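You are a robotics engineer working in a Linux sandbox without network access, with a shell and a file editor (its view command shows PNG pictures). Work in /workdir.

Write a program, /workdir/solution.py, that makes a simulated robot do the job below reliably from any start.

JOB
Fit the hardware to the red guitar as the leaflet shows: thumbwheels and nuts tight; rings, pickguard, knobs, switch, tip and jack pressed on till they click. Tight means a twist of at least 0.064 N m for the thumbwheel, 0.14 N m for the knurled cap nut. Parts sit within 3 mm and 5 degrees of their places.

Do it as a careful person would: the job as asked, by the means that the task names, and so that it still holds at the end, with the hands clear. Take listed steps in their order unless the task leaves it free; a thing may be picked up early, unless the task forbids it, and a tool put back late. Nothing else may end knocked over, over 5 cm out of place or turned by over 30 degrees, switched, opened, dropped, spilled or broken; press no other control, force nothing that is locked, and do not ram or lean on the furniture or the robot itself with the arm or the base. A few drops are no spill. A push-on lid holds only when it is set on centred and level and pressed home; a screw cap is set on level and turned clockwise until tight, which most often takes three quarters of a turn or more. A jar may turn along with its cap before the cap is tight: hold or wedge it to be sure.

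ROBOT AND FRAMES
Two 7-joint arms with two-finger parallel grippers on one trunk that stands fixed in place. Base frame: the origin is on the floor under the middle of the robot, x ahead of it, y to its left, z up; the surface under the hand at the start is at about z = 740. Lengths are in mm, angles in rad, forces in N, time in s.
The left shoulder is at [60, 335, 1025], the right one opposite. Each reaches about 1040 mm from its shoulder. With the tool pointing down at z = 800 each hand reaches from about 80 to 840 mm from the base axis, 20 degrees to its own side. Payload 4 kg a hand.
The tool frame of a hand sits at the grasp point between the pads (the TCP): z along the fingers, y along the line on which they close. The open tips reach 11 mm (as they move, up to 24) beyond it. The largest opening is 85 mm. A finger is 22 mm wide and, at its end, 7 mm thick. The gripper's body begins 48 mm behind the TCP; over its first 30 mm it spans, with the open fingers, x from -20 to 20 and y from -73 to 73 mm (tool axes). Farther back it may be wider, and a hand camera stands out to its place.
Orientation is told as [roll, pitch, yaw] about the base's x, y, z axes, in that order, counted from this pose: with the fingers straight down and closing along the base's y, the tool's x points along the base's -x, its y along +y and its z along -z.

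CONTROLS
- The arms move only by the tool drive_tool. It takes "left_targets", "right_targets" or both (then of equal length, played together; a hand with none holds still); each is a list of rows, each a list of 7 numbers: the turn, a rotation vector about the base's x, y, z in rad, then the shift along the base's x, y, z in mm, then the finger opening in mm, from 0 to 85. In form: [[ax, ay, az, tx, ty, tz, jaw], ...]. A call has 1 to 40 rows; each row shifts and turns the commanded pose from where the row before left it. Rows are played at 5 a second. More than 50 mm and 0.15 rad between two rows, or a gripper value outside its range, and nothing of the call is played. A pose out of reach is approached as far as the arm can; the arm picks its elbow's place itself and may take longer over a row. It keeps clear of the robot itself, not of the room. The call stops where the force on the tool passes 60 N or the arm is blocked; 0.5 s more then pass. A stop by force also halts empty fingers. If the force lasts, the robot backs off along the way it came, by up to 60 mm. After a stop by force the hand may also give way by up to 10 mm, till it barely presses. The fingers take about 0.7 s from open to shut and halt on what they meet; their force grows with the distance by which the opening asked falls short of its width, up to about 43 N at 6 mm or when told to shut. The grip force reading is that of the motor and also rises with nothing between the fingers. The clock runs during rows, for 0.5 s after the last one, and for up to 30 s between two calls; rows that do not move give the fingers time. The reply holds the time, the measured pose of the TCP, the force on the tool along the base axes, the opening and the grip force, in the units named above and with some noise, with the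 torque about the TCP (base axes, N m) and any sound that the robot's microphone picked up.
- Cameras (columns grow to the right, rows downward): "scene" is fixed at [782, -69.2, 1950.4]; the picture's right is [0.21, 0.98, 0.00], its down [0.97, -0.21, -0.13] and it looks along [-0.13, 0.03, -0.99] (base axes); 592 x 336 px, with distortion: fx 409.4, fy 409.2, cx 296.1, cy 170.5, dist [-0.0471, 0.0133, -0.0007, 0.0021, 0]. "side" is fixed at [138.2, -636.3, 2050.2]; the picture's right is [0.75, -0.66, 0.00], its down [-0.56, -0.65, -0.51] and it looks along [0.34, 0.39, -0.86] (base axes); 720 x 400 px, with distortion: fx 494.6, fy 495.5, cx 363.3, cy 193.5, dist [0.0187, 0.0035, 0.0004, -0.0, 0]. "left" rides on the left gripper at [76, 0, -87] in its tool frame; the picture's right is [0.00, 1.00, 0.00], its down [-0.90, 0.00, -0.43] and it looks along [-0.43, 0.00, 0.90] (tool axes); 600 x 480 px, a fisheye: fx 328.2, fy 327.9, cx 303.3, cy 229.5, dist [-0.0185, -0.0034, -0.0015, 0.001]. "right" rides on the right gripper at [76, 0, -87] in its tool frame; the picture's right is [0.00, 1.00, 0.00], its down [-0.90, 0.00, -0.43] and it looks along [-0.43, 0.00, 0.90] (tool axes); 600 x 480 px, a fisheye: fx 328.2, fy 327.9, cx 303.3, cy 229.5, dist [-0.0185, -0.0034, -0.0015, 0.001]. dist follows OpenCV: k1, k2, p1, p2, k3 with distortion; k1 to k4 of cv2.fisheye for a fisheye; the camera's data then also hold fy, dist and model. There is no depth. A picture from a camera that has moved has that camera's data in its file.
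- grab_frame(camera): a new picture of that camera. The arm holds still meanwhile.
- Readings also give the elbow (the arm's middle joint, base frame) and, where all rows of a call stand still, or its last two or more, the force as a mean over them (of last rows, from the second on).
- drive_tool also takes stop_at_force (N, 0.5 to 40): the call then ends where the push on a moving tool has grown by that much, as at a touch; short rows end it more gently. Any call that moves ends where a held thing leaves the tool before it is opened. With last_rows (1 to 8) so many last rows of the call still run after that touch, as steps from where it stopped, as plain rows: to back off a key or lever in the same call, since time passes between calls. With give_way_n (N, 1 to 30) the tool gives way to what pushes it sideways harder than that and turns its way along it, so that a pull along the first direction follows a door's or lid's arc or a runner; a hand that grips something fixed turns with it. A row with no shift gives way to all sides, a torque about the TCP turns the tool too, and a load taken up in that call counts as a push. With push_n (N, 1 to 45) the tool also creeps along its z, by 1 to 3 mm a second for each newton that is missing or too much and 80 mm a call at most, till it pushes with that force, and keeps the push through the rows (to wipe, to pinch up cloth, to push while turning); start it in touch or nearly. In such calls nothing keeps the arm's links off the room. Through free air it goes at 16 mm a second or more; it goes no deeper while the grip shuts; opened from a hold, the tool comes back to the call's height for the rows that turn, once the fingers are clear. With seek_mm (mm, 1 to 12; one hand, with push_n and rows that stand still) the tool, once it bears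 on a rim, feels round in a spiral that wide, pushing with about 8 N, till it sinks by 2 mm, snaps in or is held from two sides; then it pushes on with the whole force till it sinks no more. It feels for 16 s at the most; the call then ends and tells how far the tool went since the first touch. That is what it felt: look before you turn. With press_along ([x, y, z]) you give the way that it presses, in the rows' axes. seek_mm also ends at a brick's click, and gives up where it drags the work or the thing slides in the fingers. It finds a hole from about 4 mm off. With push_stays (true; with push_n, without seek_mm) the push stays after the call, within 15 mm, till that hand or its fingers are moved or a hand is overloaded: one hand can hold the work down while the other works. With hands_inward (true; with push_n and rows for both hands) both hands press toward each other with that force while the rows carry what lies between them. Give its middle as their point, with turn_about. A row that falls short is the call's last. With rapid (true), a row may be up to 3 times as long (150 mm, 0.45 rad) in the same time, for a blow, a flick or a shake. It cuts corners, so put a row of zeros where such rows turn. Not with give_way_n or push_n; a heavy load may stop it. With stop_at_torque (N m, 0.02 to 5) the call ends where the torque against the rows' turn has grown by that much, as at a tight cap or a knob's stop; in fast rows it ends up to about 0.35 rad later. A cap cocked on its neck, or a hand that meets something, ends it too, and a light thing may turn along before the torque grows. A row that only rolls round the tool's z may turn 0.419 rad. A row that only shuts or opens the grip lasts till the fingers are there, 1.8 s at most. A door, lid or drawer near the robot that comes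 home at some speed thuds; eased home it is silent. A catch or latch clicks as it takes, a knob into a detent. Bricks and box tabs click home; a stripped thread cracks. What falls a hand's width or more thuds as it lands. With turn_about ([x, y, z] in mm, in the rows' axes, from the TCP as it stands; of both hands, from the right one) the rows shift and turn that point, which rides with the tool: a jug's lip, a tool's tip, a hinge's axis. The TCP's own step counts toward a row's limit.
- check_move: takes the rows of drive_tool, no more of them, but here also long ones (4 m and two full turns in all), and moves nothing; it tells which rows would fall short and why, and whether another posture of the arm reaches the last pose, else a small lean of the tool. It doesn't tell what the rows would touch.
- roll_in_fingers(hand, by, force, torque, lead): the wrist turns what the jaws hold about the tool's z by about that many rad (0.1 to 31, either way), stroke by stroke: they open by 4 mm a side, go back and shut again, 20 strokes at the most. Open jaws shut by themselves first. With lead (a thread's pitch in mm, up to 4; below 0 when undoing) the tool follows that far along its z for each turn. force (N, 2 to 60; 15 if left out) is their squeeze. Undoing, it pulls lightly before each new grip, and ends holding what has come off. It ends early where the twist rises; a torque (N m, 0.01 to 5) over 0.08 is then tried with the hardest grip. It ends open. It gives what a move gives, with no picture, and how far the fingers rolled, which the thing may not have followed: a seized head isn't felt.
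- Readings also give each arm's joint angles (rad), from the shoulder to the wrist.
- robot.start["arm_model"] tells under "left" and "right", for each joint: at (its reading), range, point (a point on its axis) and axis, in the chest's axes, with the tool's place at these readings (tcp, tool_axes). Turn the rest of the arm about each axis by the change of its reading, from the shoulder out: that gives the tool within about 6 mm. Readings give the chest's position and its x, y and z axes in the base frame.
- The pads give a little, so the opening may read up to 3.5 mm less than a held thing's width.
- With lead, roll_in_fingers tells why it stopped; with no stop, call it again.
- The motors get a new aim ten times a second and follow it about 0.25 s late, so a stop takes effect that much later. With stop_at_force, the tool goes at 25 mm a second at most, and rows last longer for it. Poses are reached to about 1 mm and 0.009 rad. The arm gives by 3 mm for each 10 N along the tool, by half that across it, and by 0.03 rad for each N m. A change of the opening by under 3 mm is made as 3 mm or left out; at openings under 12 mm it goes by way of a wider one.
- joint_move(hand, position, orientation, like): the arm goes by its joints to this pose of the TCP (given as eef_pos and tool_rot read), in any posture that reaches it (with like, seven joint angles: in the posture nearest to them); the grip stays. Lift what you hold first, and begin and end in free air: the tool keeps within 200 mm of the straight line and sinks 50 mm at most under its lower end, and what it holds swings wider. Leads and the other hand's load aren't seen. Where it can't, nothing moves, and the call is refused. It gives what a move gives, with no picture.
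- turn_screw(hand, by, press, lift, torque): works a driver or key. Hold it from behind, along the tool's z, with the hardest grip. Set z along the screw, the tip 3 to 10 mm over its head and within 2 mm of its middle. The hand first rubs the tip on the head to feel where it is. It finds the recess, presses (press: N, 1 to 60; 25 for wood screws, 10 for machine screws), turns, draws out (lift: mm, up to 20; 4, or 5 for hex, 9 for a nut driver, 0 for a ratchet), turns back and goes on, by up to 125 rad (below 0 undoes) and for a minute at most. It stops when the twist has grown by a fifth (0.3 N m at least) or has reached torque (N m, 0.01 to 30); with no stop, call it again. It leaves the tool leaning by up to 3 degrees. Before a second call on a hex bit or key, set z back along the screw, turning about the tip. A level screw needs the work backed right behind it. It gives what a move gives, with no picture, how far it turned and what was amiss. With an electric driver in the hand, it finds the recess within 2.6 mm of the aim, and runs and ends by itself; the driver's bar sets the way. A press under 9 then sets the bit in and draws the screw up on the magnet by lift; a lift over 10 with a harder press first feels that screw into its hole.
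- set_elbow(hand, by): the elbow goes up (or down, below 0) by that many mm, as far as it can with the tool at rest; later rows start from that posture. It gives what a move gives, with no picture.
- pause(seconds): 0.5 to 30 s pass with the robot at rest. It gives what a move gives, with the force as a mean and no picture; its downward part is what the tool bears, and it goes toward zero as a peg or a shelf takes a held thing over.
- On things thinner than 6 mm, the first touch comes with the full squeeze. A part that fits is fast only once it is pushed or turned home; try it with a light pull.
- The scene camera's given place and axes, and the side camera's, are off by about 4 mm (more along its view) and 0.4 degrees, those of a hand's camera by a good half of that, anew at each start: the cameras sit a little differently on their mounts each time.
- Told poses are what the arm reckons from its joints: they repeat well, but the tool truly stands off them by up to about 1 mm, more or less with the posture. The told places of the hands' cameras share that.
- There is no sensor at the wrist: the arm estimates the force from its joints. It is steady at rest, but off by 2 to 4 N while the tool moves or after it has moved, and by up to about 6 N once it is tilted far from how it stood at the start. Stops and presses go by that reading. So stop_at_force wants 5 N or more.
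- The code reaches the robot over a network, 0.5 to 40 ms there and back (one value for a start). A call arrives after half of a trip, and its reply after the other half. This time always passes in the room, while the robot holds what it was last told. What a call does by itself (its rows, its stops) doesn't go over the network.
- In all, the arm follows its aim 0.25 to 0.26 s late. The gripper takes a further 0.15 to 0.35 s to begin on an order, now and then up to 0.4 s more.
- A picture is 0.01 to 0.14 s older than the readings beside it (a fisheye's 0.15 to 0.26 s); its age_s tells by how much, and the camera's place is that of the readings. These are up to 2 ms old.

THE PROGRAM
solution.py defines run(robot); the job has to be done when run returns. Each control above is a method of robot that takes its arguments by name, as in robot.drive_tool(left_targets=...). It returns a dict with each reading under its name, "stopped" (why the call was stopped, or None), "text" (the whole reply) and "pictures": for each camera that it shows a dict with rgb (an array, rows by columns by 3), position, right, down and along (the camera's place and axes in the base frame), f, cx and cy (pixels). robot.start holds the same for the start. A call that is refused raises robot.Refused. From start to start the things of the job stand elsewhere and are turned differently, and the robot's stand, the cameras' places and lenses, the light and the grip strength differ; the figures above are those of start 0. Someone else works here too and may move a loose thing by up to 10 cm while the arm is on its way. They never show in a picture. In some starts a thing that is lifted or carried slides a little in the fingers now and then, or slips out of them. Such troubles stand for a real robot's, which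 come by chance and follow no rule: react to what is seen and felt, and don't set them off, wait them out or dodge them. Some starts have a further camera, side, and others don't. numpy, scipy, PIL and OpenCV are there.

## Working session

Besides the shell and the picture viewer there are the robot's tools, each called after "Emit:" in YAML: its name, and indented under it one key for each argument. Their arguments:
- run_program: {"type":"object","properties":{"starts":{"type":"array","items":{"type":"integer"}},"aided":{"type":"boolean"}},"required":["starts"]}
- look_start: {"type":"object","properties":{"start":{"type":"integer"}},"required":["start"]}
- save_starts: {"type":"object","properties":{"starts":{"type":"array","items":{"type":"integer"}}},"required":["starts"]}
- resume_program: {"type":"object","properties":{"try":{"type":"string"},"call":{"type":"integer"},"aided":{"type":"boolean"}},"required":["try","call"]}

Start 0 reads:
clock: 0.0
left_eef_pos: [422.9, 181.2, 1073.4]
left_tool_rot: [0.0, 0.0, 0.002]
left_contact_force: [0.0, 0.0, 0.0]
left_wrist_torque: [0.0, 0.0, 0.0]
left_grip_width: 85.3
left_grasp_force: 0.0
left_joint angles: [-0.019, 0.237, -0.522, 1.534, 0.119, 1.401, 2.632]
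left_elbow: [154.9, 338.1, 1435.0]
right_eef_pos: [497.0, -217.7, 1015.6]
right_tool_rot: [0.0, 0.002, 0.003]
right_contact_force: [0.0, 0.0, 0.0]
right_wrist_torque: [0.0, 0.0, 0.0]
right_grip_width: 85.3
right_grasp_force: 0.0
right_joint angles: [-0.34, 0.534, -0.958, 1.48, 0.442, 1.356, 2.499]
right_elbow: [255.1, -408.0, 1390.1]
chest position: [0.2, 0.2, 1024.8]
chest axes: [[1.0, 0.0004, 0.0], [-0.0004, 1.0, 0.0], [0.0, 0.0, 1.0]]
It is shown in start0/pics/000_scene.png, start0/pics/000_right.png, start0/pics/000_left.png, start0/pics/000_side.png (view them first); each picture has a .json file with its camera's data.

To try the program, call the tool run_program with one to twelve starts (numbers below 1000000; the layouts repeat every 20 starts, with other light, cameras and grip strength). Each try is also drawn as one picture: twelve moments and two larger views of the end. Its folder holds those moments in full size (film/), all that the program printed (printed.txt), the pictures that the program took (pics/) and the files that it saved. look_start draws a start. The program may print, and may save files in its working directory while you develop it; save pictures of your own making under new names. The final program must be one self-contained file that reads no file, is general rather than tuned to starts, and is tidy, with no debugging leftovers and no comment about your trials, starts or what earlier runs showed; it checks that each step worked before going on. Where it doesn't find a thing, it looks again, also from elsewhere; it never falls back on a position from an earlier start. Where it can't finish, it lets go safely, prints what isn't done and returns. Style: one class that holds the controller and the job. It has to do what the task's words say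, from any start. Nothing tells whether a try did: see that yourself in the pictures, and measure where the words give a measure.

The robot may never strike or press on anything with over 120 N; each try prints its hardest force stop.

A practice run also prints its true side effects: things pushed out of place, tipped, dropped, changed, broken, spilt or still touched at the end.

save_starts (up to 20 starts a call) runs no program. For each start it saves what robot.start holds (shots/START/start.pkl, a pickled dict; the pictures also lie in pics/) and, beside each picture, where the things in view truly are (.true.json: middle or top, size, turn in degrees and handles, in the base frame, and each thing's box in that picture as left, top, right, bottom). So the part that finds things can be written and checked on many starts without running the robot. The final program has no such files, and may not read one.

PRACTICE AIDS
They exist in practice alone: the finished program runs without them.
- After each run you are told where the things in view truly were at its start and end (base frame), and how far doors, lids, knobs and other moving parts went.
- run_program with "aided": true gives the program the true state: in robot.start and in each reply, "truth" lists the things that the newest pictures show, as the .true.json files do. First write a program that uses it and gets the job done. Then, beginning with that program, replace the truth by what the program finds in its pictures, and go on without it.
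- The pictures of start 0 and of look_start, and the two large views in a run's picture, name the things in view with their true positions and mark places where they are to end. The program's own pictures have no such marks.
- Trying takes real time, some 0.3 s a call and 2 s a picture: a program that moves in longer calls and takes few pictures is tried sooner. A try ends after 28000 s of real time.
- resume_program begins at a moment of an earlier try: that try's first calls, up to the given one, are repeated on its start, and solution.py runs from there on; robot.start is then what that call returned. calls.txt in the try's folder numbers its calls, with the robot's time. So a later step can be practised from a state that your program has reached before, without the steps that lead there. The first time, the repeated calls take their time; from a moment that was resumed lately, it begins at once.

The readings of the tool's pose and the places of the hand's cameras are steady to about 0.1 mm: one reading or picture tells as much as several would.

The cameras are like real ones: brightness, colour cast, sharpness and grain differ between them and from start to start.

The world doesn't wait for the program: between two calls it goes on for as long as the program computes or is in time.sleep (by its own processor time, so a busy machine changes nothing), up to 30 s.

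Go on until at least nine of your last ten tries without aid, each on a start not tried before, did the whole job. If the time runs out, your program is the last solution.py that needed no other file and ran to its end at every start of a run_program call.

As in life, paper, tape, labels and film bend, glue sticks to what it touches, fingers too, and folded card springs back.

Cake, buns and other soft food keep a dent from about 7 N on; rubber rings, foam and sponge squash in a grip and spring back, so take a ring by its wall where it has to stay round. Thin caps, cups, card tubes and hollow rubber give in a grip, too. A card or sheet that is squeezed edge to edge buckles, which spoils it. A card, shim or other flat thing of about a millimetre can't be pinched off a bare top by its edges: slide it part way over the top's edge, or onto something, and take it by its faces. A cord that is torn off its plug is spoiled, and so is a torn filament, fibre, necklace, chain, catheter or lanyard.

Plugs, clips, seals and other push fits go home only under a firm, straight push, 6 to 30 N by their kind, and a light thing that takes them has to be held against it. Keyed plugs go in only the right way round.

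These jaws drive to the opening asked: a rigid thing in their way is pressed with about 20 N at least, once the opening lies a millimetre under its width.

```bash
cd /workdir; ls -laR . | head -60; nproc; free -g; python3 -c "import cv2, scipy, numpy; print(cv2.__version__, scipy.__version__, numpy.__version__)"; python3 --version
```

```text
.:
total 16
drwxr-xr-x  4 agent agent 4096 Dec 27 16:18 .
drwxr-xr-x 22 root  root  4096 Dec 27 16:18 ..
drwxr-xr-x  2 agent agent 4096 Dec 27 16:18 pics
drwxr-xr-x  3 agent agent 4096 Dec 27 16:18 start0

./pics:
total 8
drwxr-xr-x 2 agent agent 4096 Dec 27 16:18 .
drwxr-xr-x 4 agent agent 4096 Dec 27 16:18 ..

./start0:
total 12
drwxr-xr-x 3 agent agent 4096 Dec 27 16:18 .
drwxr-xr-x 4 agent agent 4096 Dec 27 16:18 ..
drwxr-xr-x 2 agent agent 4096 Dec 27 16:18 pics

./start0/pics:
total 1552
drwxr-xr-x 2 agent agent   4096 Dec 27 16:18 .
drwxr-xr-x 3 agent agent   4096 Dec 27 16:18 ..
-rw-r--r-- 1 agent agent    267 Jan  1  1970 000_left.json
-rw-r--r-- 1 agent agent 408087 Jan  1  1970 000_left.png
-rw-r--r-- 1 agent agent    271 Jan  1  1970 000_right.json
-rw-r--r-- 1 agent agent 389823 Jan  1  1970 000_right.png
-rw-r--r-- 1 agent agent    273 Jan  1  1970 000_scene.json
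-rw-r--r-- 1 agent agent 284551 Jan  1  1970 000_scene.png
-rw-r--r-- 1 agent agent    270 Jan  1  1970 000_side.json
-rw-r--r-- 1 agent agent 471926 Jan  1  1970 000_side.png
2
               total        used        free      shared  buff/cache   available
Mem:               3           0           3           0           0           3
Swap:              0           0           0
4.12.0 1.16.1 2.3.5
Python 3.13.15
```

View /workdir/start0/pics/000_scene.png

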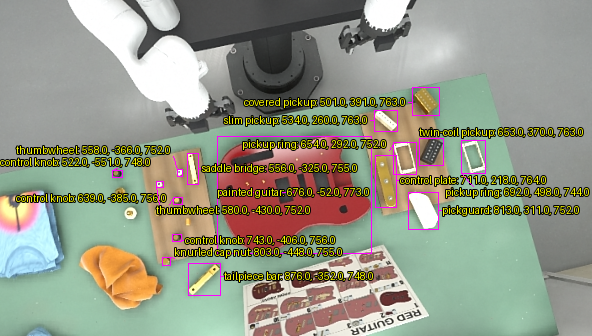

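View /workdir/start0/pics/000_right.png

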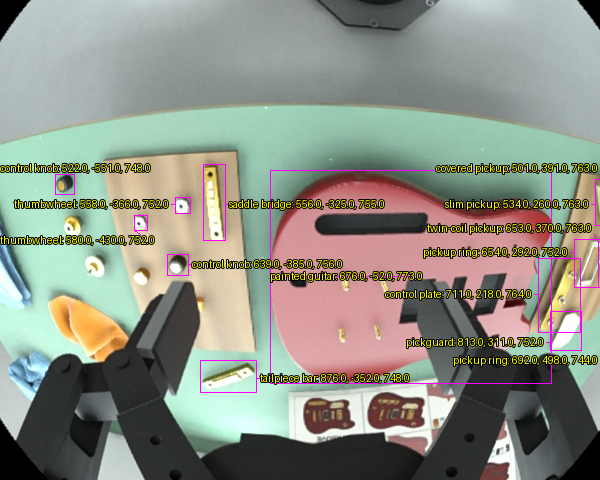

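View /workdir/start0/pics/000_left.png

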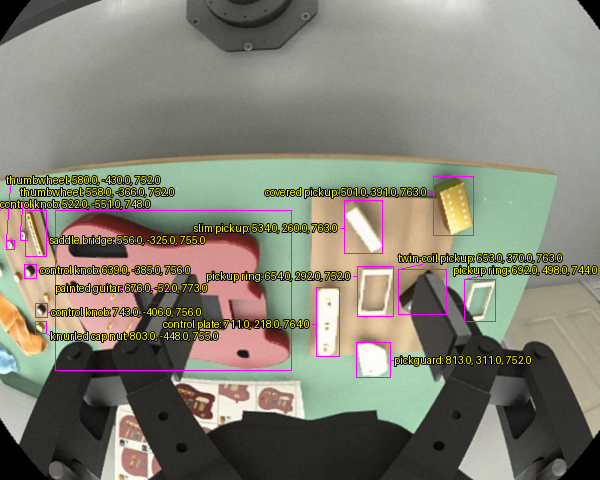

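View /workdir/start0/pics/000_side.png

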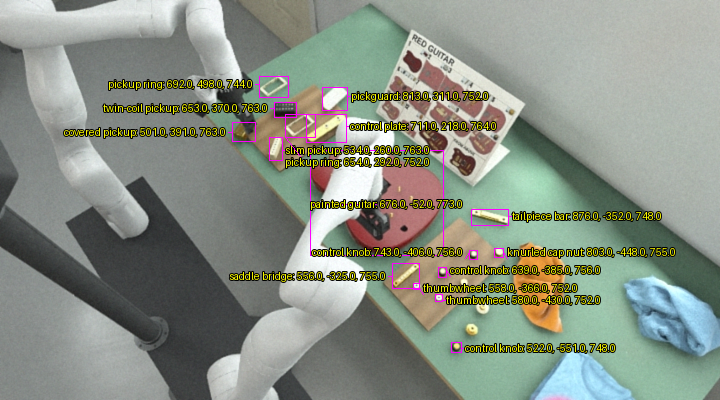

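Emit:
save_starts:
  starts: [0,1,2,3,4,5,6,7,8,9,10,11,12,13,14,15,16,17,18,19]

```text
shots/0: start.pkl, pics/000_scene.true.json, pics/000_right.true.json, pics/000_left.true.json, pics/000_side.true.json
shots/1: start.pkl, pics/000_scene.true.json, pics/000_right.true.json, pics/000_left.true.json, pics/000_side.true.json
shots/2: start.pkl, pics/000_scene.true.json, pics/000_right.true.json, pics/000_left.true.json, pics/000_side.true.json
shots/3: start.pkl, pics/000_scene.true.json, pics/000_right.true.json, pics/000_left.true.json, pics/000_side.true.json
shots/4: start.pkl, pics/000_scene.true.json, pics/000_right.true.json, pics/000_left.true.json, pics/000_side.true.json
shots/5: start.pkl, pics/000_scene.true.json, pics/000_right.true.json, pics/000_left.true.json, pics/000_side.true.json
shots/6: start.pkl, pics/000_scene.true.json, pics/000_right.true.json, pics/000_left.true.json, pics/000_side.true.json
shots/7: start.pkl, pics/000_scene.true.json, pics/000_right.true.json, pics/000_left.true.json, pics/000_side.true.json
shots/8: start.pkl, pics/000_scene.true.json, pics/000_right.true.json, pics/000_left.true.json, pics/000_side.true.json
shots/9: start.pkl, pics/000_scene.true.json, pics/000_right.true.json, pics/000_left.true.json, pics/000_side.true.json
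shots/10: start.pkl, pics/000_scene.true.json, pics/000_right.true.json, pics/000_left.true.json, pics/000_side.true.json
shots/11: start.pkl, pics/000_scene.true.json, pics/000_right.true.json, pics/000_left.true.json, pics/000_side.true.json
shots/12: start.pkl, pics/000_scene.true.json, pics/000_right.true.json, pics/000_left.true.json, pics/000_side.true.json
shots/13: start.pkl, pics/000_scene.true.json, pics/000_right.true.json, pics/000_left.true.json, pics/000_side.true.json
shots/14: start.pkl, pics/000_scene.true.json, pics/000_right.true.json, pics/000_left.true.json, pics/000_side.true.json
shots/15: start.pkl, pics/000_scene.true.json, pics/000_right.true.json, pics/000_left.true.json, pics/000_side.true.json
shots/16: start.pkl, pics/000_scene.true.json, pics/000_right.true.json, pics/000_left.true.json, pics/000_side.true.json
shots/17: start.pkl, pics/000_scene.true.json, pics/000_right.true.json, pics/000_left.true.json, pics/000_side.true.json
shots/18: start.pkl, pics/000_scene.true.json, pics/000_right.true.json, pics/000_left.true.json, pics/000_side.true.json
shots/19: start.pkl, pics/000_scene.true.json, pics/000_right.true.json, pics/000_left.true.json, pics/000_side.true.json
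```

```bash
cd /workdir; cat start0/pics/*.json; ls -R shots | head -40
```

```text
{"position": [347.1, 180.7, 1159.7], "right": [-0.0003, 1.0, 0.0007], "down": [0.9025, 0.0, 0.4307], "along": [0.4307, 0.0008, -0.9025], "f": 328.2, "cx": 303.3, "cy": 229.5, "fy": 327.9, "dist": [-0.0185, -0.0034, -0.0015, 0.001], "model": "fisheye", "age_s": 0.165}{"position": [420.6, -218.0, 1103.0], "right": [-0.0033, 1.0, 0.0003], "down": [0.9029, 0.0028, 0.4299], "along": [0.4299, 0.0017, -0.9029], "f": 328.2, "cx": 303.3, "cy": 229.5, "fy": 327.9, "dist": [-0.0185, -0.0034, -0.0015, 0.001], "model": "fisheye", "age_s": 0.184}{"position": [782.0, -69.2, 1950.4], "right": [0.2101, 0.9777, 0.0], "down": [0.969, -0.2083, -0.1327], "along": [-0.1297, 0.0279, -0.9912], "f": 409.4, "cx": 296.1, "cy": 170.5, "fy": 409.2, "dist": [-0.0471, 0.0133, -0.0007, 0.0021, 0], "model": "radial", "age_s": 0.081}{"position": [138.2, -636.3, 2050.2], "right": [0.7539, -0.657, 0.0], "down": [-0.5633, -0.6464, -0.5146], "along": [0.3381, 0.388, -0.8574], "f": 494.6, "cx": 363.3, "cy": 193.5, "fy": 495.5, "dist": [0.0187, 0.0035, 0.0004, -0.0, 0], "model": "radial", "age_s": 0.113}shots:
0
1
10
11
12
13
14
15
16
17
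18
19
2
3
4
5
6
7
8
9

shots/0:
pics
start.pkl

shots/0/pics:
000_left.json
000_left.png
000_left.true.json
000_right.json
000_right.png
000_right.true.json
000_scene.json
000_scene.png
000_scene.true.json
000_side.json
000_side.png
000_side.true.json
```

```bash
cd /workdir; cat shots/0/pics/000_scene.true.json; echo; python3 -c "
import pickle
s=pickle.load(open('shots/0/start.pkl','rb'))
for k,v in s.items():
    if k=='pictures':
        for c,p in v.items(): print(c,{a:(b if a!='rgb' else b.shape) for a,b in p.items()})
    else: print(k,v)
"
```

```text
{"time_s": 0.0, "things": [{"name": "painted guitar", "centre": [676.0, -52.0, 773.0], "size": [415.0, 320.0, 67.0], "yaw": -89.0, "tilt": 0, "foot_top_z": [740.0, 807.0], "box": [217, 136, 371, 253]}, {"name": "covered pickup", "centre": [501.0, 391.0, 763.0], "size": [38.0, 70.0, 30.0], "yaw": 115.0, "tilt": 0, "foot_top_z": [748.0, 778.0], "box": [412, 87, 439, 115]}, {"name": "twin-coil pickup", "centre": [653.0, 370.0, 763.0], "size": [38.0, 70.0, 30.0], "yaw": -128.0, "tilt": 0, "foot_top_z": [748.0, 778.0], "box": [419, 138, 443, 165]}, {"name": "slim pickup", "centre": [534.0, 260.0, 763.0], "size": [18.0, 70.0, 30.0], "yaw": -54.0, "tilt": 0, "foot_top_z": [748.0, 778.0], "box": [374, 110, 397, 131]}, {"name": "control plate", "centre": [711.0, 218.0, 764.0], "size": [150.0, 32.0, 33.0], "yaw": 0.0, "tilt": 0, "foot_top_z": [748.0, 781.0], "box": [375, 155, 396, 207]}, {"name": "saddle bridge", "centre": [556.0, -325.0, 755.0], "size": [14.0, 90.0, 14.0], "yaw": -90.0, "tilt": 0, "foot_top_z": [748.0, 761.0], "box": [187, 153, 198, 184]}, {"name": "tailpiece bar", "centre": [876.0, -352.0, 748.0], "size": [19.0, 106.0, 17.0], "yaw": -148.0, "tilt": 0, "foot_top_z": [740.0, 757.0], "box": [188, 263, 220, 295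]}, {"name": "pickup ring", "centre": [692.0, 498.0, 744.0], "size": [47.0, 90.0, 8.0], "yaw": -87.0, "tilt": 0, "foot_top_z": [740.0, 748.0], "box": [461, 140, 485, 173]}, {"name": "pickup ring", "centre": [654.0, 292.0, 752.0], "size": [47.0, 90.0, 8.0], "yaw": -90.0, "tilt": 0, "foot_top_z": [748.0, 756.0], "box": [393, 142, 416, 174]}, {"name": "control knob", "centre": [639.0, -385.0, 756.0], "size": [22.0, 22.0, 17.0], "yaw": -90.0, "tilt": 0, "foot_top_z": [748.0, 765.0], "box": [173, 197, 182, 204]}, {"name": "control knob", "centre": [743.0, -406.0, 756.0], "size": [22.0, 22.0, 17.0], "yaw": -174.0, "tilt": 0, "foot_top_z": [748.0, 765.0], "box": [172, 234, 181, 241]}, {"name": "control knob", "centre": [522.0, -551.0, 748.0], "size": [22.0, 22.0, 17.0], "yaw": 158.0, "tilt": 0, "foot_top_z": [740.0, 757.0], "box": [112, 170, 122, 177]}, {"name": "pickguard", "centre": [813.0, 311.0, 752.0], "size": [115.0, 50.0, 12.0], "yaw": -166.0, "tilt": 10, "foot_top_z": [736.0, 768.0], "box": [408, 192, 438, 229]}, {"name": "thumbwheel", "centre": [558.0, -366.0, 752.0], "size": [18.0, 18.0, 8.0], "yaw": 158.0, "tilt": 0, "foot_top_z": [748.0, 756.0], "box": [177, 169, 182, 176]}, {"name": "knurled cap nut", "centre": [803.0, -448.0, 755.0], "size": [21.0, 21.0, 14.0], "yaw": -134.0, "tilt": 0, "foot_top_z": [748.0, 762.0], "box": [162, 257, 170, 265]}, {"name": "thumbwheel", "centre": [580.0, -430.0, 752.0], "size": [18.0, 18.0, 8.0], "yaw": -153.0, "tilt": 0, "foot_top_z": [748.0, 756.0], "box": [156, 181, 163, 187]}]}
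stopped None
text clock: 0.0
left_eef_pos: [422.9, 181.2, 1073.4]
left_tool_rot: [0.0, 0.0, 0.002]
left_contact_force: [0.0, 0.0, 0.0]
left_wrist_torque: [0.0, 0.0, 0.0]
left_grip_width: 85.3
left_grasp_force: 0.0
left_joint angles: [-0.019, 0.237, -0.522, 1.534, 0.119, 1.401, 2.632]
left_elbow: [154.9, 338.1, 1435.0]
right_eef_pos: [497.0, -217.7, 1015.6]
right_tool_rot: [0.0, 0.002, 0.003]
right_contact_force: [0.0, 0.0, 0.0]
right_wrist_torque: [0.0, 0.0, 0.0]
right_grip_width: 85.3
right_grasp_force: 0.0
right_joint angles: [-0.34, 0.534, -0.958, 1.48, 0.442, 1.356, 2.499]
right_elbow: [255.1, -408.0, 1390.1]
chest position: [0.2, 0.2, 1024.8]
chest axes: [[1.0, 0.0004, 0.0], [-0.0004, 1.0, 0.0], [0.0, 0.0, 1.0]]
clock 0.0
left_eef_pos [422.9, 181.2, 1073.4]
left_tool_rot [0.0, 0.0, 0.002]
left_contact_force [0.0, 0.0, 0.0]
left_wrist_torque [0.0, 0.0, 0.0]
left_grip_width 85.3
left_grasp_force 0.0
left_joint angles [-0.019, 0.237, -0.522, 1.534, 0.119, 1.401, 2.632]
left_elbow [154.9, 338.1, 1435.0]
right_eef_pos [497.0, -217.7, 1015.6]
right_tool_rot [0.0, 0.002, 0.003]
right_contact_force [0.0, 0.0, 0.0]
right_wrist_torque [0.0, 0.0, 0.0]
right_grip_width 85.3
right_grasp_force 0.0
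right_joint angles [-0.34, 0.534, -0.958, 1.48, 0.442, 1.356, 2.499]
right_elbow [255.1, -408.0, 1390.1]
chest position [0.2, 0.2, 1024.8]
chest axes [[1.0, 0.0004, 0.0], [-0.0004, 1.0, 0.0], [0.0, 0.0, 1.0]]
scene {'position': array([ 782. ,  -69.2, 1950.4]), 'right': array([0.2101, 0.9777, 0.    ]), 'down': array([ 0.969 , -0.2083, -0.1327]), 'along': array([-0.1297,  0.0279, -0.9912]), 'f': 409.4, 'cx': 296.1, 'cy': 170.5, 'fy': 409.2, 'dist': array([-0.0471,  0.0133, -0.0007,  0.0021,  0.    ]), 'model': 'radial', 'age_s': 0.081, 'rgb': (336, 592, 3)}
right {'position': array([ 420.6, -218. , 1103. ]), 'right': array([-3.3e-03,  1.0e+00,  3.0e-04]), 'down': array([0.9029, 0.0028, 0.4299]), 'along': array([ 0.4299,  0.0017, -0.9029]), 'f': 328.2, 'cx': 303.3, 'cy': 229.5, 'fy': 327.9, 'dist': array([-0.0185, -0.0034, -0.0015,  0.001 ]), 'model': 'fisheye', 'age_s': 0.184, 'rgb': (480, 600, 3)}
left {'position': array([ 347.1,  180.7, 1159.7]), 'right': array([-3.e-04,  1.e+00,  7.e-04]), 'down': array([0.9025, 0.    , 0.4307]), 'along': array([ 4.307e-01,  8.000e-04, -9.025e-01]), 'f': 328.2, 'cx': 303.3, 'cy': 229.5, 'fy': 327.9, 'dist': array([-0.0185, -0.0034, -0.0015,  0.001 ]), 'model': 'fisheye', 'age_s': 0.165, 'rgb': (480, 600, 3)}
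side {'position': array([ 138.2, -636.3, 2050.2]), 'right': array([ 0.7539, -0.657 ,  0.    ]), 'down': array([-0.5633, -0.6464, -0.5146]), 'along': array([ 0.3381,  0.388 , -0.8574]), 'f': 494.6, 'cx': 363.3, 'cy': 193.5, 'fy': 495.5, 'dist': array([ 0.0187,  0.0035,  0.0004, -0.    ,  0.    ]), 'model': 'radial', 'age_s': 0.113, 'rgb': (400, 720, 3)}
arm_model {'left': {'at': [-0.01937, 0.23649, -0.52098, 1.53397, 0.11851, 1.40237, 2.63161], 'range': [[-3.05433, 3.05433], [-2.19911, 2.19911], [-3.05433, 3.05433], [0.03491, 2.53073], [-3.05433, 3.05433], [-2.04204, 2.04204], [-3.05433, 3.05433]], 'point': [[60.0, 330.0, -128.4], [59.9, 335.4, 0.0], [109.1, 342.7, 204.5], [155.4, 338.1, 409.8], [331.8, 232.3, 375.7], [422.9, 181.2, 357.9], [422.9, 181.0, 190.5]], 'axis': [[0.0, 0.0, -1.0], [-0.0194, 0.9998, 0.0], [0.2343, 0.0045, 0.9722], [0.467, 0.8766, -0.1166], [0.8607, -0.4808, -0.1673], [0.4877, 0.873, 0.0], [0.0003, -0.0002, -1.0]], 'slides': [False, False, False, False, False, False, False], 'tcp': [422.9, 181.0, 48.4], 'tool_axes': [[-1.0, -0.0006, -0.0003], [-0.0006, 1.0, -0.0002], [0.0003, -0.0002, -1.0]]}, 'right': {'at': [-0.34104, 0.53442, -0.95853, 1.48021, 0.4407, 1.35647, 2.49949], 'range': [[-3.05433, 3.05433], [-2.19911, 2.19911], [-3.05433, 3.05433], [0.03491, 2.53073], [-3.05433, 3.05433], [-2.04204, 2.04204], [-3.05433, 3.05433]], 'point': [[60.0, -330.0, -128.4], [58.2, -335.1, 0.0], [157.1, -376.9, 181.0], [255.1, -407.8, 364.7], [414.7, -280.3, 322.9], [497.2, -217.9, 300.2], [496.9, -217.8, 132.8]], 'axis': [[0.0, 0.0, 1.0], [0.3345, 0.9424, 0.0], [-0.4801, 0.1704, -0.8605], [-0.4714, 0.7772, 0.4169], [-0.7802, -0.5879, 0.2137], [-0.6018, 0.7987, 0.0002], [0.0009, 0.0005, 1.0]], 'slides': [False, False, False, False, False, False, False], 'tcp':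 [496.8, -217.9, -9.3], 'tool_axes': [[-1.0, -0.0036, 0.0009], [-0.0036, 1.0, -0.0005], [-0.0009, -0.0005, -1.0]]}}
```

```bash
cd /workdir; mkdir -p v; python3 -c "
import cv2, numpy as np
for k in range(0,20,10):
    ims=[cv2.imread(f'shots/{i}/pics/000_scene.png') for i in range(k,k+10)]
    print([im.shape for im in ims])
    ims=[cv2.resize(im,(592,336)) for im in ims]
    cv2.imwrite(f'v/scenes{k}.png',np.vstack([np.hstack(ims[j:j+2]) for j in range(0,10,2)]))
"
```

```text
[(336, 592, 3), (336, 592, 3), (336, 592, 3), (336, 592, 3), (336, 592, 3), (336, 592, 3), (336, 592, 3), (336, 592, 3), (336, 592, 3), (336, 592, 3)]
[(336, 592, 3), (336, 592, 3), (336, 592, 3), (336, 592, 3), (336, 592, 3), (336, 592, 3), (336, 592, 3), (336, 592, 3), (336, 592, 3), (336, 592, 3)]
```

View /workdir/v/scenes0.png

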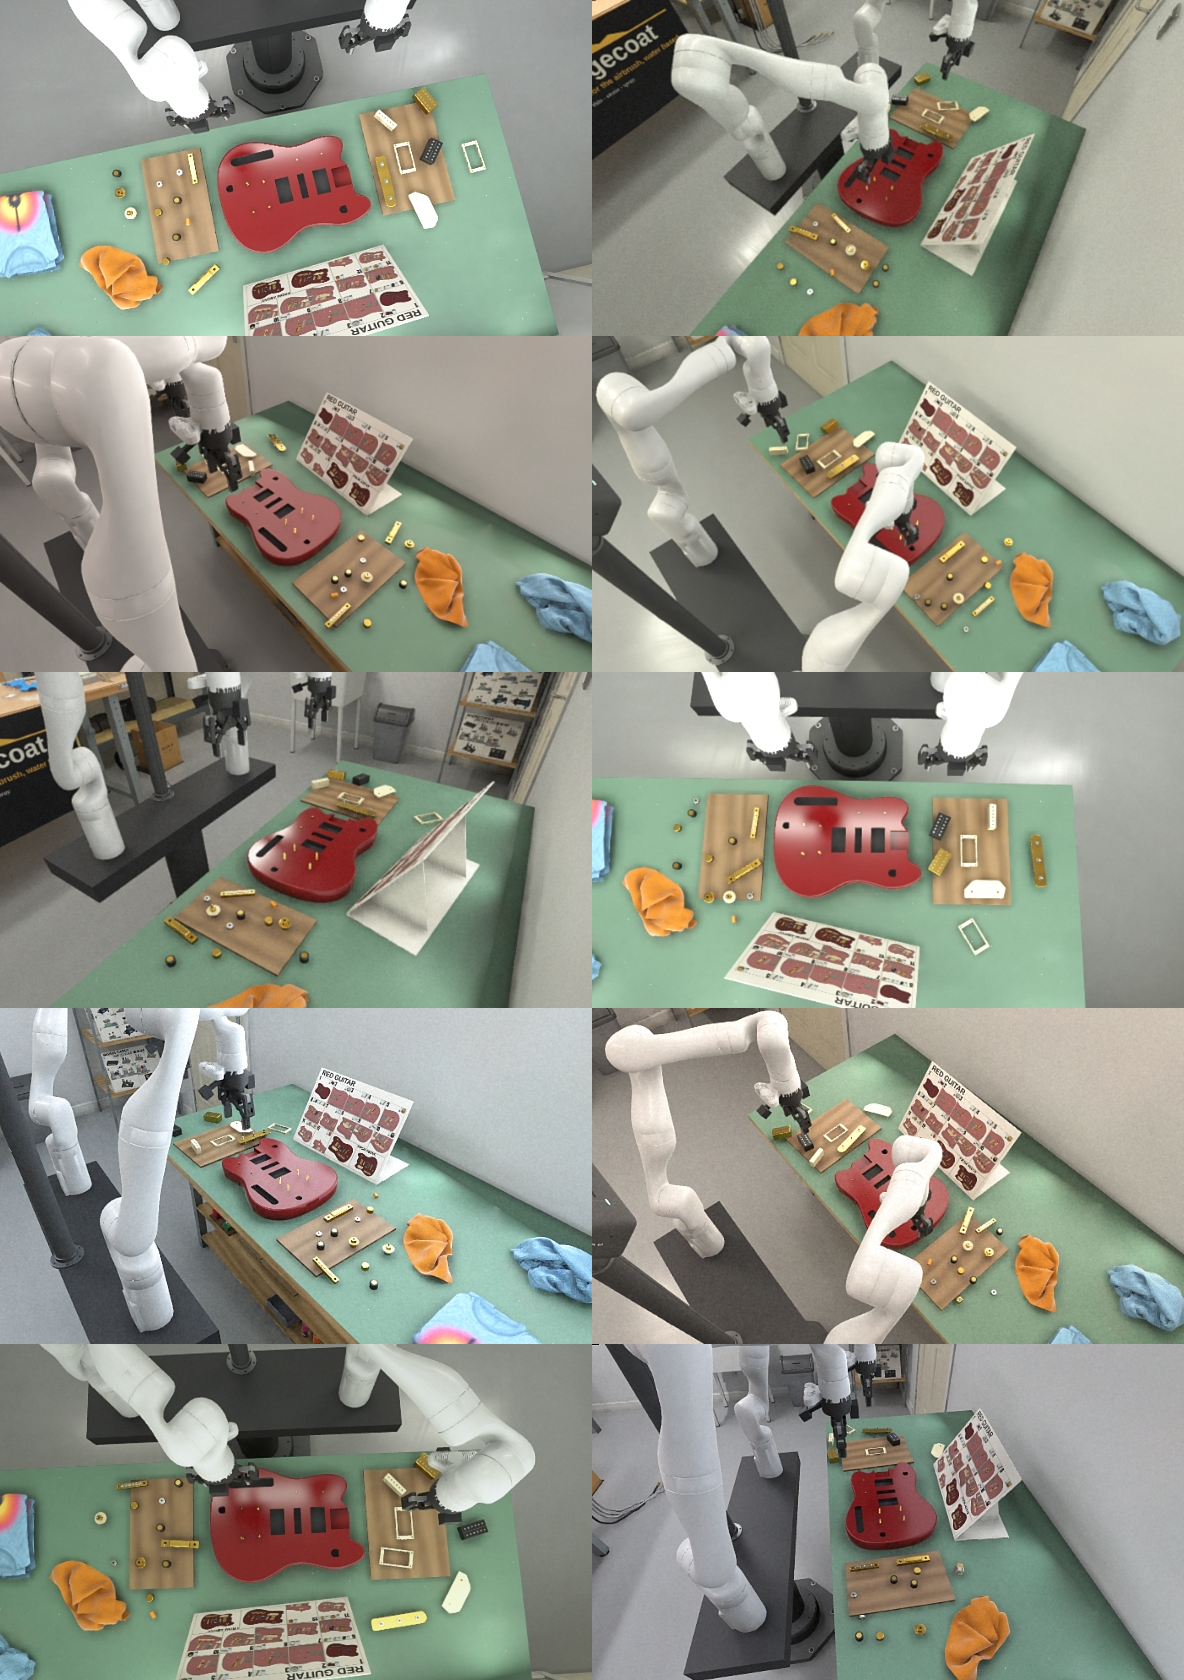

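View /workdir/v/scenes10.png

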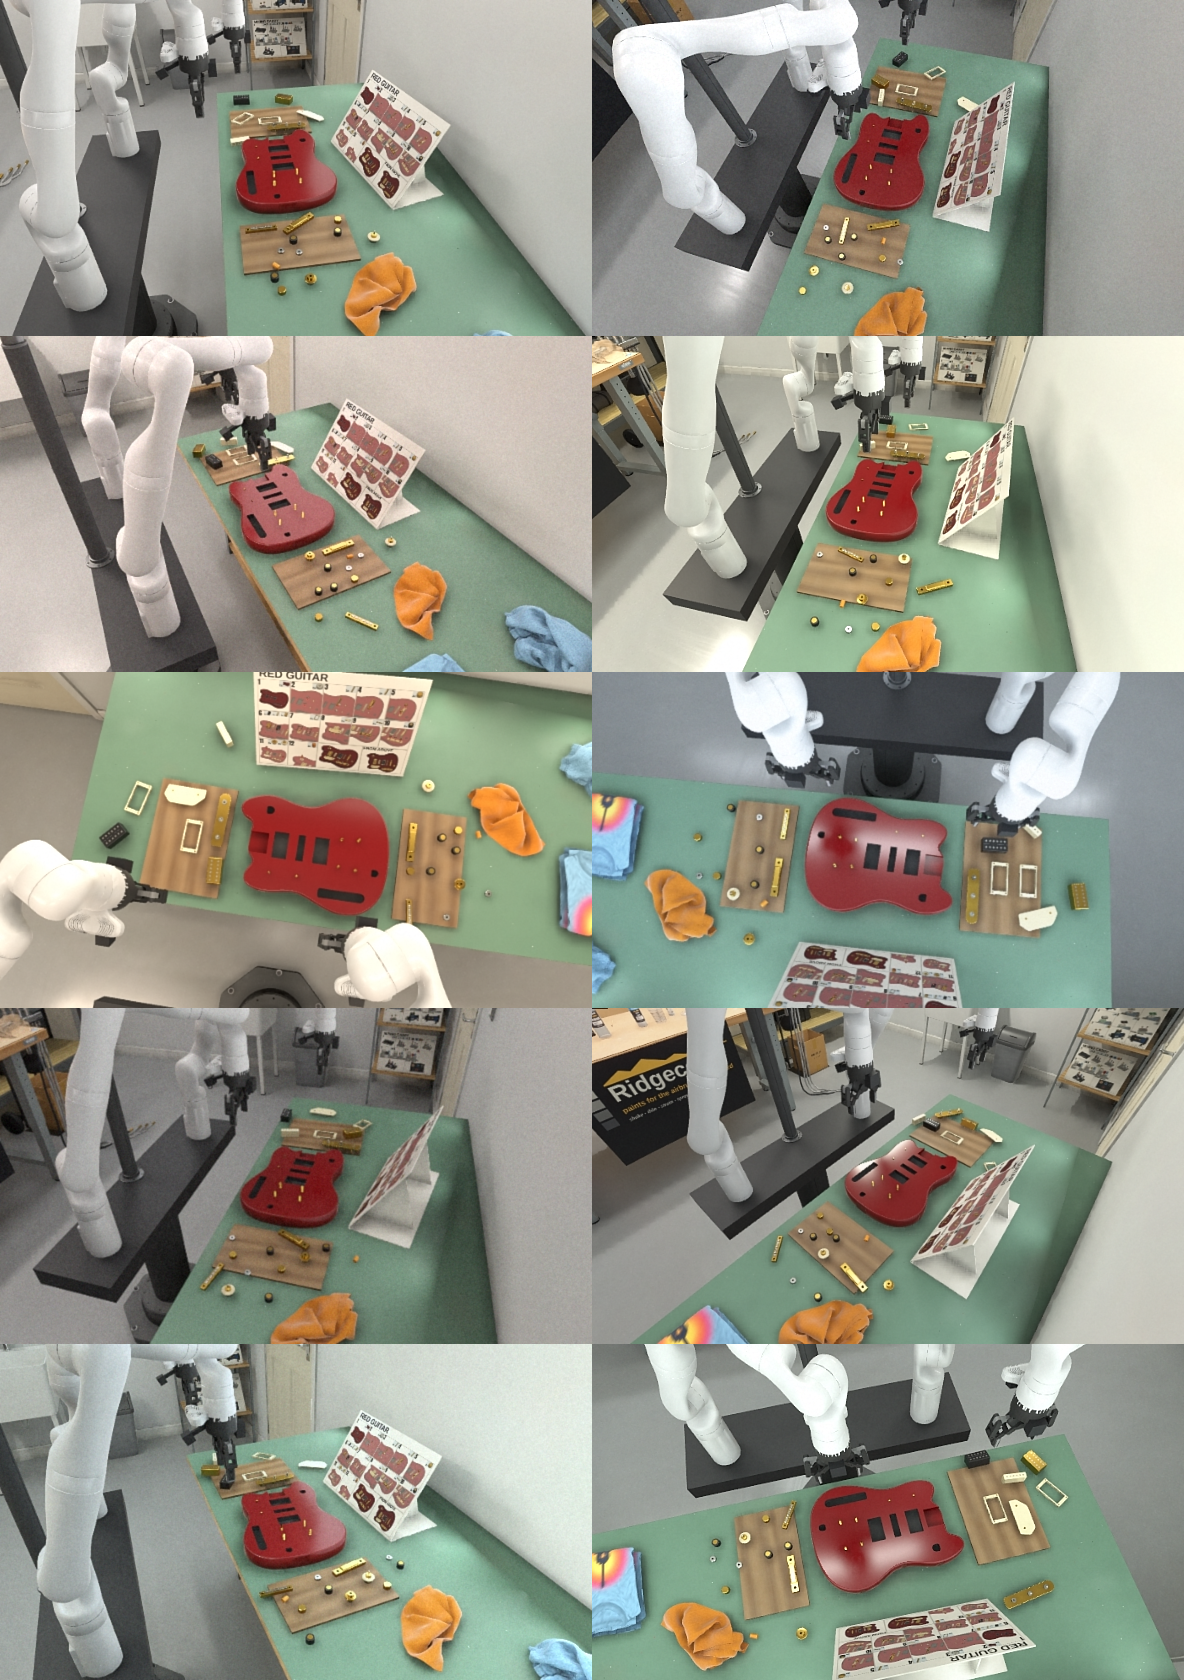

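```bash
cd /workdir; python3 -c "
import json,glob
for i in range(20):
    th={}
    for f in glob.glob(f'shots/{i}/pics/*.true.json'):
        for t in json.load(open(f))['things']:
            th[(t['name'],tuple(t['centre']))]=t
    print('---',i, len(th))
    for k in sorted(th):
        t=th[k]
        if i<2 or t['tilt']!=0 or 'guitar' in t['name']:
            print('  ',t['name'],t['centre'],t['size'],t['yaw'],t['tilt'],t['foot_top_z'],[x for x in t if x not in ('name','centre','size','yaw','tilt','foot_top_z','box')])
"
```

```text
--- 0 16
   control knob [522.0, -551.0, 748.0] [22.0, 22.0, 17.0] 158.0 0 [740.0, 757.0] []
   control knob [639.0, -385.0, 756.0] [22.0, 22.0, 17.0] -90.0 0 [748.0, 765.0] []
   control knob [743.0, -406.0, 756.0] [22.0, 22.0, 17.0] -174.0 0 [748.0, 765.0] []
   control plate [711.0, 218.0, 764.0] [150.0, 32.0, 33.0] 0.0 0 [748.0, 781.0] []
   covered pickup [501.0, 391.0, 763.0] [38.0, 70.0, 30.0] 115.0 0 [748.0, 778.0] []
   knurled cap nut [803.0, -448.0, 755.0] [21.0, 21.0, 14.0] -134.0 0 [748.0, 762.0] []
   painted guitar [676.0, -52.0, 773.0] [415.0, 320.0, 67.0] -89.0 0 [740.0, 807.0] []
   pickguard [813.0, 311.0, 752.0] [115.0, 50.0, 12.0] -166.0 10 [736.0, 768.0] []
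   pickup ring [654.0, 292.0, 752.0] [47.0, 90.0, 8.0] -90.0 0 [748.0, 756.0] []
   pickup ring [692.0, 498.0, 744.0] [47.0, 90.0, 8.0] -87.0 0 [740.0, 748.0] []
   saddle bridge [556.0, -325.0, 755.0] [14.0, 90.0, 14.0] -90.0 0 [748.0, 761.0] []
   slim pickup [534.0, 260.0, 763.0] [18.0, 70.0, 30.0] -54.0 0 [748.0, 778.0] []
   tailpiece bar [876.0, -352.0, 748.0] [19.0, 106.0, 17.0] -148.0 0 [740.0, 757.0] []
   thumbwheel [558.0, -366.0, 752.0] [18.0, 18.0, 8.0] 158.0 0 [748.0, 756.0] []
   thumbwheel [580.0, -430.0, 752.0] [18.0, 18.0, 8.0] -153.0 0 [748.0, 756.0] []
   twin-coil pickup [653.0, 370.0, 763.0] [38.0, 70.0, 30.0] -128.0 0 [748.0, 778.0] []
--- 1 16
   control knob [439.0, -435.0, 756.0] [22.0, 22.0, 17.0] -90.0 0 [748.0, 765.0] []
   control knob [633.0, -410.0, 748.0] [22.0, 22.0, 17.0] -154.0 0 [740.0, 757.0] []
   control knob [635.0, -469.0, 748.0] [22.0, 22.0, 17.0] 144.0 0 [740.0, 757.0] []
   control plate [511.0, 168.0, 764.0] [150.0, 32.0, 33.0] 0.0 0 [748.0, 781.0] []
   covered pickup [302.0, 419.0, 755.0] [38.0, 70.0, 30.0] -27.0 0 [740.0, 770.0] []
   knurled cap nut [342.0, -594.0, 747.0] [21.0, 21.0, 14.0] 61.0 0 [740.0, 754.0] []
   painted guitar [465.0, -98.0, 773.0] [415.0, 320.0, 67.0] -88.0 0 [740.0, 807.0] []
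   pickguard [612.0, 367.0, 749.0] [115.0, 50.0, 12.0] -105.0 12 [733.0, 766.0] []
   pickup ring [454.0, 242.0, 752.0] [47.0, 90.0, 8.0] -90.0 0 [748.0, 756.0] []
   pickup ring [481.0, 333.0, 752.0] [47.0, 90.0, 8.0] -52.0 0 [748.0, 756.0] []
   saddle bridge [419.0, -366.0, 755.0] [14.0, 90.0, 14.0] -102.0 0 [748.0, 761.0] []
   slim pickup [266.0, 155.0, 755.0] [18.0, 70.0, 30.0] 11.0 0 [740.0, 770.0] []
   tailpiece bar [333.0, -466.0, 756.0] [19.0, 106.0, 17.0] -76.0 0 [748.0, 765.0] []
   thumbwheel [346.0, -417.0, 752.0] [18.0, 18.0, 8.0] -132.0 0 [748.0, 756.0] []
   thumbwheel [474.0, -601.0, 744.0] [18.0, 18.0, 8.0] 104.0 0 [740.0, 748.0] []
   twin-coil pickup [288.0, 241.0, 762.0] [38.0, 70.0, 30.0] -75.0 11 [740.0, 784.0] []
--- 2 16
   covered pickup [459.0, 530.0, 760.0] [38.0, 70.0, 30.0] 160.0 8 [740.0, 781.0] []
   painted guitar [594.0, 41.0, 773.0] [415.0, 320.0, 67.0] -87.0 0 [740.0, 807.0] []
--- 3 16
   covered pickup [741.0, 525.0, 759.0] [38.0, 70.0, 30.0] -81.0 17 [740.0, 779.0] []
   painted guitar [635.0, 40.0, 773.0] [415.0, 320.0, 67.0] -87.0 0 [740.0, 807.0] []
   pickguard [807.0, 384.0, 750.0] [115.0, 50.0, 12.0] -169.0 12 [733.0, 766.0] []
   pickup ring [609.0, 534.0, 749.0] [47.0, 90.0, 8.0] 143.0 6 [740.0, 758.0] []
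--- 4 16
   covered pickup [459.0, 478.0, 759.0] [38.0, 70.0, 30.0] -84.0 16 [740.0, 779.0] []
   painted guitar [625.0, -3.0, 773.0] [415.0, 320.0, 67.0] -90.0 0 [740.0, 807.0] []
   pickguard [670.0, 451.0, 752.0] [115.0, 50.0, 12.0] -109.0 12 [736.0, 769.0] []
   twin-coil pickup [563.0, 487.0, 759.0] [38.0, 70.0, 30.0] 167.0 7 [740.0, 779.0] []
--- 5 16
   painted guitar [585.0, 47.0, 773.0] [415.0, 320.0, 67.0] -89.0 0 [740.0, 807.0] []
--- 6 16
   painted guitar [623.0, -47.0, 773.0] [415.0, 320.0, 67.0] -89.0 0 [740.0, 807.0] []
   saddle bridge [475.0, -478.0, 754.0] [14.0, 90.0, 14.0] 1.0 10 [740.0, 769.0] []
--- 7 16
   covered pickup [498.0, 567.0, 760.0] [38.0, 70.0, 30.0] -122.0 8 [740.0, 780.0] []
   knurled cap nut [559.0, -339.0, 750.0] [21.0, 21.0, 14.0] -3.0 90 [736.0, 765.0] []
   painted guitar [644.0, 96.0, 773.0] [415.0, 320.0, 67.0] -89.0 0 [740.0, 807.0] []
   saddle bridge [809.0, -218.0, 754.0] [14.0, 90.0, 14.0] 87.0 10 [740.0, 769.0] []
--- 8 16
   painted guitar [440.0, 115.0, 773.0] [415.0, 320.0, 67.0] -90.0 0 [740.0, 807.0] []
--- 9 16
   painted guitar [515.0, 45.0, 773.0] [415.0, 320.0, 67.0] -91.0 0 [740.0, 807.0] []
   thumbwheel [374.0, -383.0, 748.0] [18.0, 18.0, 8.0] -179.0 90 [737.0, 760.0] []
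--- 10 16
   painted guitar [606.0, 99.0, 773.0] [415.0, 320.0, 67.0] -90.0 0 [740.0, 807.0] []
   pickguard [775.0, 460.0, 750.0] [115.0, 50.0, 12.0] 140.0 12 [733.0, 766.0] []
   slim pickup [477.0, 313.0, 749.0] [18.0, 70.0, 30.0] 158.0 90 [740.0, 758.0] []
--- 11 16
   painted guitar [508.0, 45.0, 773.0] [415.0, 320.0, 67.0] -89.0 0 [740.0, 807.0] []
   pickup ring [600.0, 526.0, 750.0] [47.0, 90.0, 8.0] -37.0 7 [740.0, 760.0] []
--- 12 16
   covered pickup [407.0, 437.0, 760.0] [38.0, 70.0, 30.0] 151.0 7 [740.0, 780.0] []
   painted guitar [537.0, -42.0, 773.0] [415.0, 320.0, 67.0] -91.0 0 [740.0, 807.0] []
   pickguard [731.0, 315.0, 749.0] [115.0, 50.0, 12.0] 118.0 11 [734.0, 765.0] []
--- 13 16
   painted guitar [448.0, 55.0, 773.0] [415.0, 320.0, 67.0] -94.0 0 [740.0, 807.0] []
--- 14 16
   painted guitar [646.0, -56.0, 773.0] [415.0, 320.0, 67.0] -90.0 0 [740.0, 807.0] []
--- 15 16
   painted guitar [533.0, 8.0, 773.0] [415.0, 320.0, 67.0] -93.0 0 [740.0, 807.0] []
   pickguard [657.0, 452.0, 752.0] [115.0, 50.0, 12.0] 108.0 11 [736.0, 769.0] []
--- 16 16
   painted guitar [536.0, 92.0, 773.0] [415.0, 320.0, 67.0] -91.0 0 [740.0, 807.0] []
   pickup ring [700.0, 565.0, 750.0] [47.0, 90.0, 8.0] -22.0 8 [740.0, 760.0] []
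   saddle bridge [414.0, -359.0, 751.0] [14.0, 90.0, 14.0] 166.0 6 [740.0, 763.0] []
--- 17 16
   control plate [402.0, 581.0, 761.0] [150.0, 32.0, 33.0] 63.0 5 [739.0, 784.0] []
   covered pickup [517.0, 570.0, 760.0] [38.0, 70.0, 30.0] 92.0 20 [739.0, 781.0] []
   painted guitar [491.0, 110.0, 773.0] [415.0, 320.0, 67.0] -92.0 0 [740.0, 807.0] []
   pickguard [632.0, 571.0, 749.0] [115.0, 50.0, 12.0] 156.0 12 [733.0, 766.0] []
--- 18 16
   painted guitar [653.0, -2.0, 773.0] [415.0, 320.0, 67.0] -97.0 0 [740.0, 807.0] []
   pickup ring [744.0, 493.0, 749.0] [47.0, 90.0, 8.0] 37.0 6 [740.0, 758.0] []
--- 19 16
   painted guitar [446.0, 104.0, 773.0] [415.0, 320.0, 67.0] -90.0 0 [740.0, 807.0] []
   twin-coil pickup [283.0, 440.0, 760.0] [38.0, 70.0, 30.0] 1.0 18 [740.0, 780.0] []
```

Emit:
look_start:
  start: 5

```text
clock: 0.0
left_eef_pos: [455.5, 296.9, 1031.9]
left_tool_rot: [0.0, 0.0, 0.002]
left_contact_force: [0.0, 0.0, 0.0]
left_wrist_torque: [0.0, 0.0, 0.0]
left_grip_width: 85.2
left_grasp_force: 0.1
left_joint angles: [-0.761, 0.548, -1.337, 1.613, 0.539, 1.414, 2.51]
left_elbow: [207.8, 484.9, 1387.0]
right_eef_pos: [454.5, -69.2, 1037.5]
right_tool_rot: [0.0, 0.0, 0.0]
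right_contact_force: [0.0, 0.0, 0.0]
right_wrist_torque: [0.0, 0.0, 0.0]
right_grip_width: 85.2
right_grasp_force: 0.0
right_joint angles: [0.398, 0.422, -0.284, 1.367, 0.117, 1.368, 2.459]
right_elbow: [220.0, -269.0, 1409.1]
chest position: [0.2, -0.0, 1024.8]
chest axes: [[1.0, 0.0004, 0.0], [-0.0004, 1.0, 0.0], [0.0, 0.0, 1.0]]
pictures: runs/002_start5/pics/000_scene.png, runs/002_start5/pics/000_right.png, runs/002_start5/pics/000_left.png, runs/002_start5/pics/000_side.png
```

```bash
cd /workdir; cat > cam.py <<'EOF'
import numpy as np, cv2, pickle, json
def project(p, P):
    P=np.atleast_2d(np.asarray(P,float))-np.asarray(p['position'])
    x=P@np.asarray(p['right']); y=P@np.asarray(p['down']); z=P@np.asarray(p['along'])
    d=p['dist']
    if p['model']=='fisheye':
        r=np.hypot(x,y); th=np.arctan2(r,z); t2=th*th
        s=th*(1+t2*(d[0]+t2*(d[1]+t2*(d[2]+t2*d[3]))))/np.maximum(r,1e-9)
        u,v=x*s,y*s
    else:
        a,b=x/z,y/z; r2=a*a+b*b; k=1+r2*(d[0]+r2*(d[1]+r2*d[4]))
        u=a*k+2*d[2]*a*b+d[3]*(r2+2*a*a); v=b*k+d[2]*(r2+2*b*b)+2*d[3]*a*b
    return np.stack([p['f']*u+p['cx'],p['fy']*v+p['cy']],-1)
def rays(p, uv):
    uv=np.atleast_2d(np.asarray(uv,float))
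    K=np.array([[p['f'],0,p['cx']],[0,p['fy'],p['cy']],[0,0,1]])
    if p['model']=='fisheye':
        u=(uv[:,0]-p['cx'])/p['f']; v=(uv[:,1]-p['cy'])/p['fy']; r=np.hypot(u,v); th=r.copy(); d=p['dist']
        for _ in range(8):
            t2=th*th; th=r/(1+t2*(d[0]+t2*(d[1]+t2*(d[2]+t2*d[3]))))
        s=np.sin(th)/np.maximum(r,1e-9); c=np.stack([u*s,v*s,np.cos(th)],-1)
    else:
        n=cv2.undistortPoints(uv[:,None],K,np.array(p['dist'],float))[:,0]
        c=np.c_[n,np.ones(len(n))]; c/=np.linalg.norm(c,axis=1)[:,None]
    return c@np.array([p['right'],p['down'],p['along']])
def onplane(p,uv,z):
    r=rays(p,uv); o=np.asarray(p['position'])
    return o+r*((z-o[2])/r[:,2])[:,None]
def load(png):
    p=json.load(open(png[:-4]+'.json')); p['rgb']=cv2.imread(png)[:,:,::-1].copy(); return p
def ortho(p,x0,x1,y0,y1,z,res):
    xs=np.arange(x1,x0,-res); ys=np.arange(y1,y0,-res)
    X,Y=np.meshgrid(xs,ys,indexing='ij')
    uv=project(p,np.c_[X.ravel(),Y.ravel(),np.full(X.size,z)]).reshape(*X.shape,2).astype(np.float32)
    return cv2.remap(p['rgb'],uv[...,0],uv[...,1],cv2.INTER_CUBIC)
EOF
python3 -c "
from cam import *
p=load('shots/0/pics/000_scene.png'); q=load('shots/0/pics/000_side.png')
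print(onplane(p,[[243,285],[383,245]],740))
def tri(p,a,q,b):
    r=rays(p,a)[0]; s=rays(q,b)[0]
    t=np.linalg.lstsq(np.c_[r,-s],np.array(q['position'])-p['position'],rcond=None)[0]
    return p['position']+t[0]*r, q['position']+t[1]*s
print(onplane(q,[[474,186],[377,98]],740))
print(tri(p,[428,316],q,[411,29]))
"
```

```text
[[ 917.95127596 -255.61160602  740.        ]
 [ 891.65747512  166.62317124  740.        ]]
[[ 932.71358246 -249.41601952  740.        ]
 [ 945.96376096  217.85699241  740.        ]]
(array([1040.06329011,  174.52377664, 1014.74652995]), array([1038.62573967,  176.15231074, 1014.77424693]))
```

```bash
cd /workdir; cat > base.py <<'EOF'
import numpy as np, cv2, pickle, json
from scipy.spatial.transform import Rotation as Rot
R0=np.diag([-1.,1,-1])
class B:
    def __init__(s,robot):
        s.r=robot; s.last=robot.start
        s.jaw={h:min(85,robot.start[h+'_grip_width']) for h in ('left','right')}
    def pose(s,h):
        return np.array(s.last[h+'_eef_pos']), Rot.from_euler('xyz',s.last[h+'_tool_rot'])
    def rows(s,h,pos,rpy,jaw=None,step=45,astep=0.14):
        p,R=s.pose(h)
        T=R if rpy is None else (rpy if isinstance(rpy,Rot) else Rot.from_euler('xyz',rpy))
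        d=np.array(pos,float)-p; w=(T*R.inv()).as_rotvec()
        n=max(1,int(np.ceil(max(np.linalg.norm(d)/step,np.linalg.norm(w)/astep))))
        if jaw is not None: s.jaw[h]=jaw
        return [[*map(float,w/n),*map(float,d/n),float(s.jaw[h])]]*n
    def go(s,h,pos,rpy=None,jaw=None,step=45,**k):
        rows=s.rows(h,pos,rpy,jaw,step)
        for i in range(0,len(rows),40):
            s.last=s.r.drive_tool(**{h+'_targets':rows[i:i+40]},**k)
            if s.last['stopped']: print('stopped',s.last['stopped']); break
        return s.last
    def pic(s,c):
        r=s.r.grab_frame(camera=c)
        return r['pictures'][c]
EOF
cat > t1.py <<'EOF'
def run(robot):
    b=B(robot)
    print(b.go('left',[423,400,1073],[0,0,0])['text'])
    print(b.last.keys(), b.last['pictures'].keys())
    o=np.array([905.,-45,740]); u=np.array([0.06,-1,0]); v=np.array([0.42,0.026,0.907]); n=np.array([-0.9,-0.055,0.42])
    R=Rot.from_euler('xyz',[0,-0.95,0])
    M=R.as_matrix()@R0
    for a,c,d in [(0,170,300),(140,240,150),(0,240,150),(-140,240,150),(-140,150,150),(0,150,150),(140,150,150),(140,70,150),(0,70,150),(-140,70,150)]:
        cam=o+a*u+c*v+d*n
        tcp=cam-M@np.array([76,0,-87])
        r=b.go('right',tcp,R)
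        print(tcp,r['right_eef_pos'],r['right_tool_rot'])
        r=robot.grab_frame(camera='right')
    print(r['text'], r.keys())
EOF
cat base.py t1.py > solution.py
```

```text
(no output)
```

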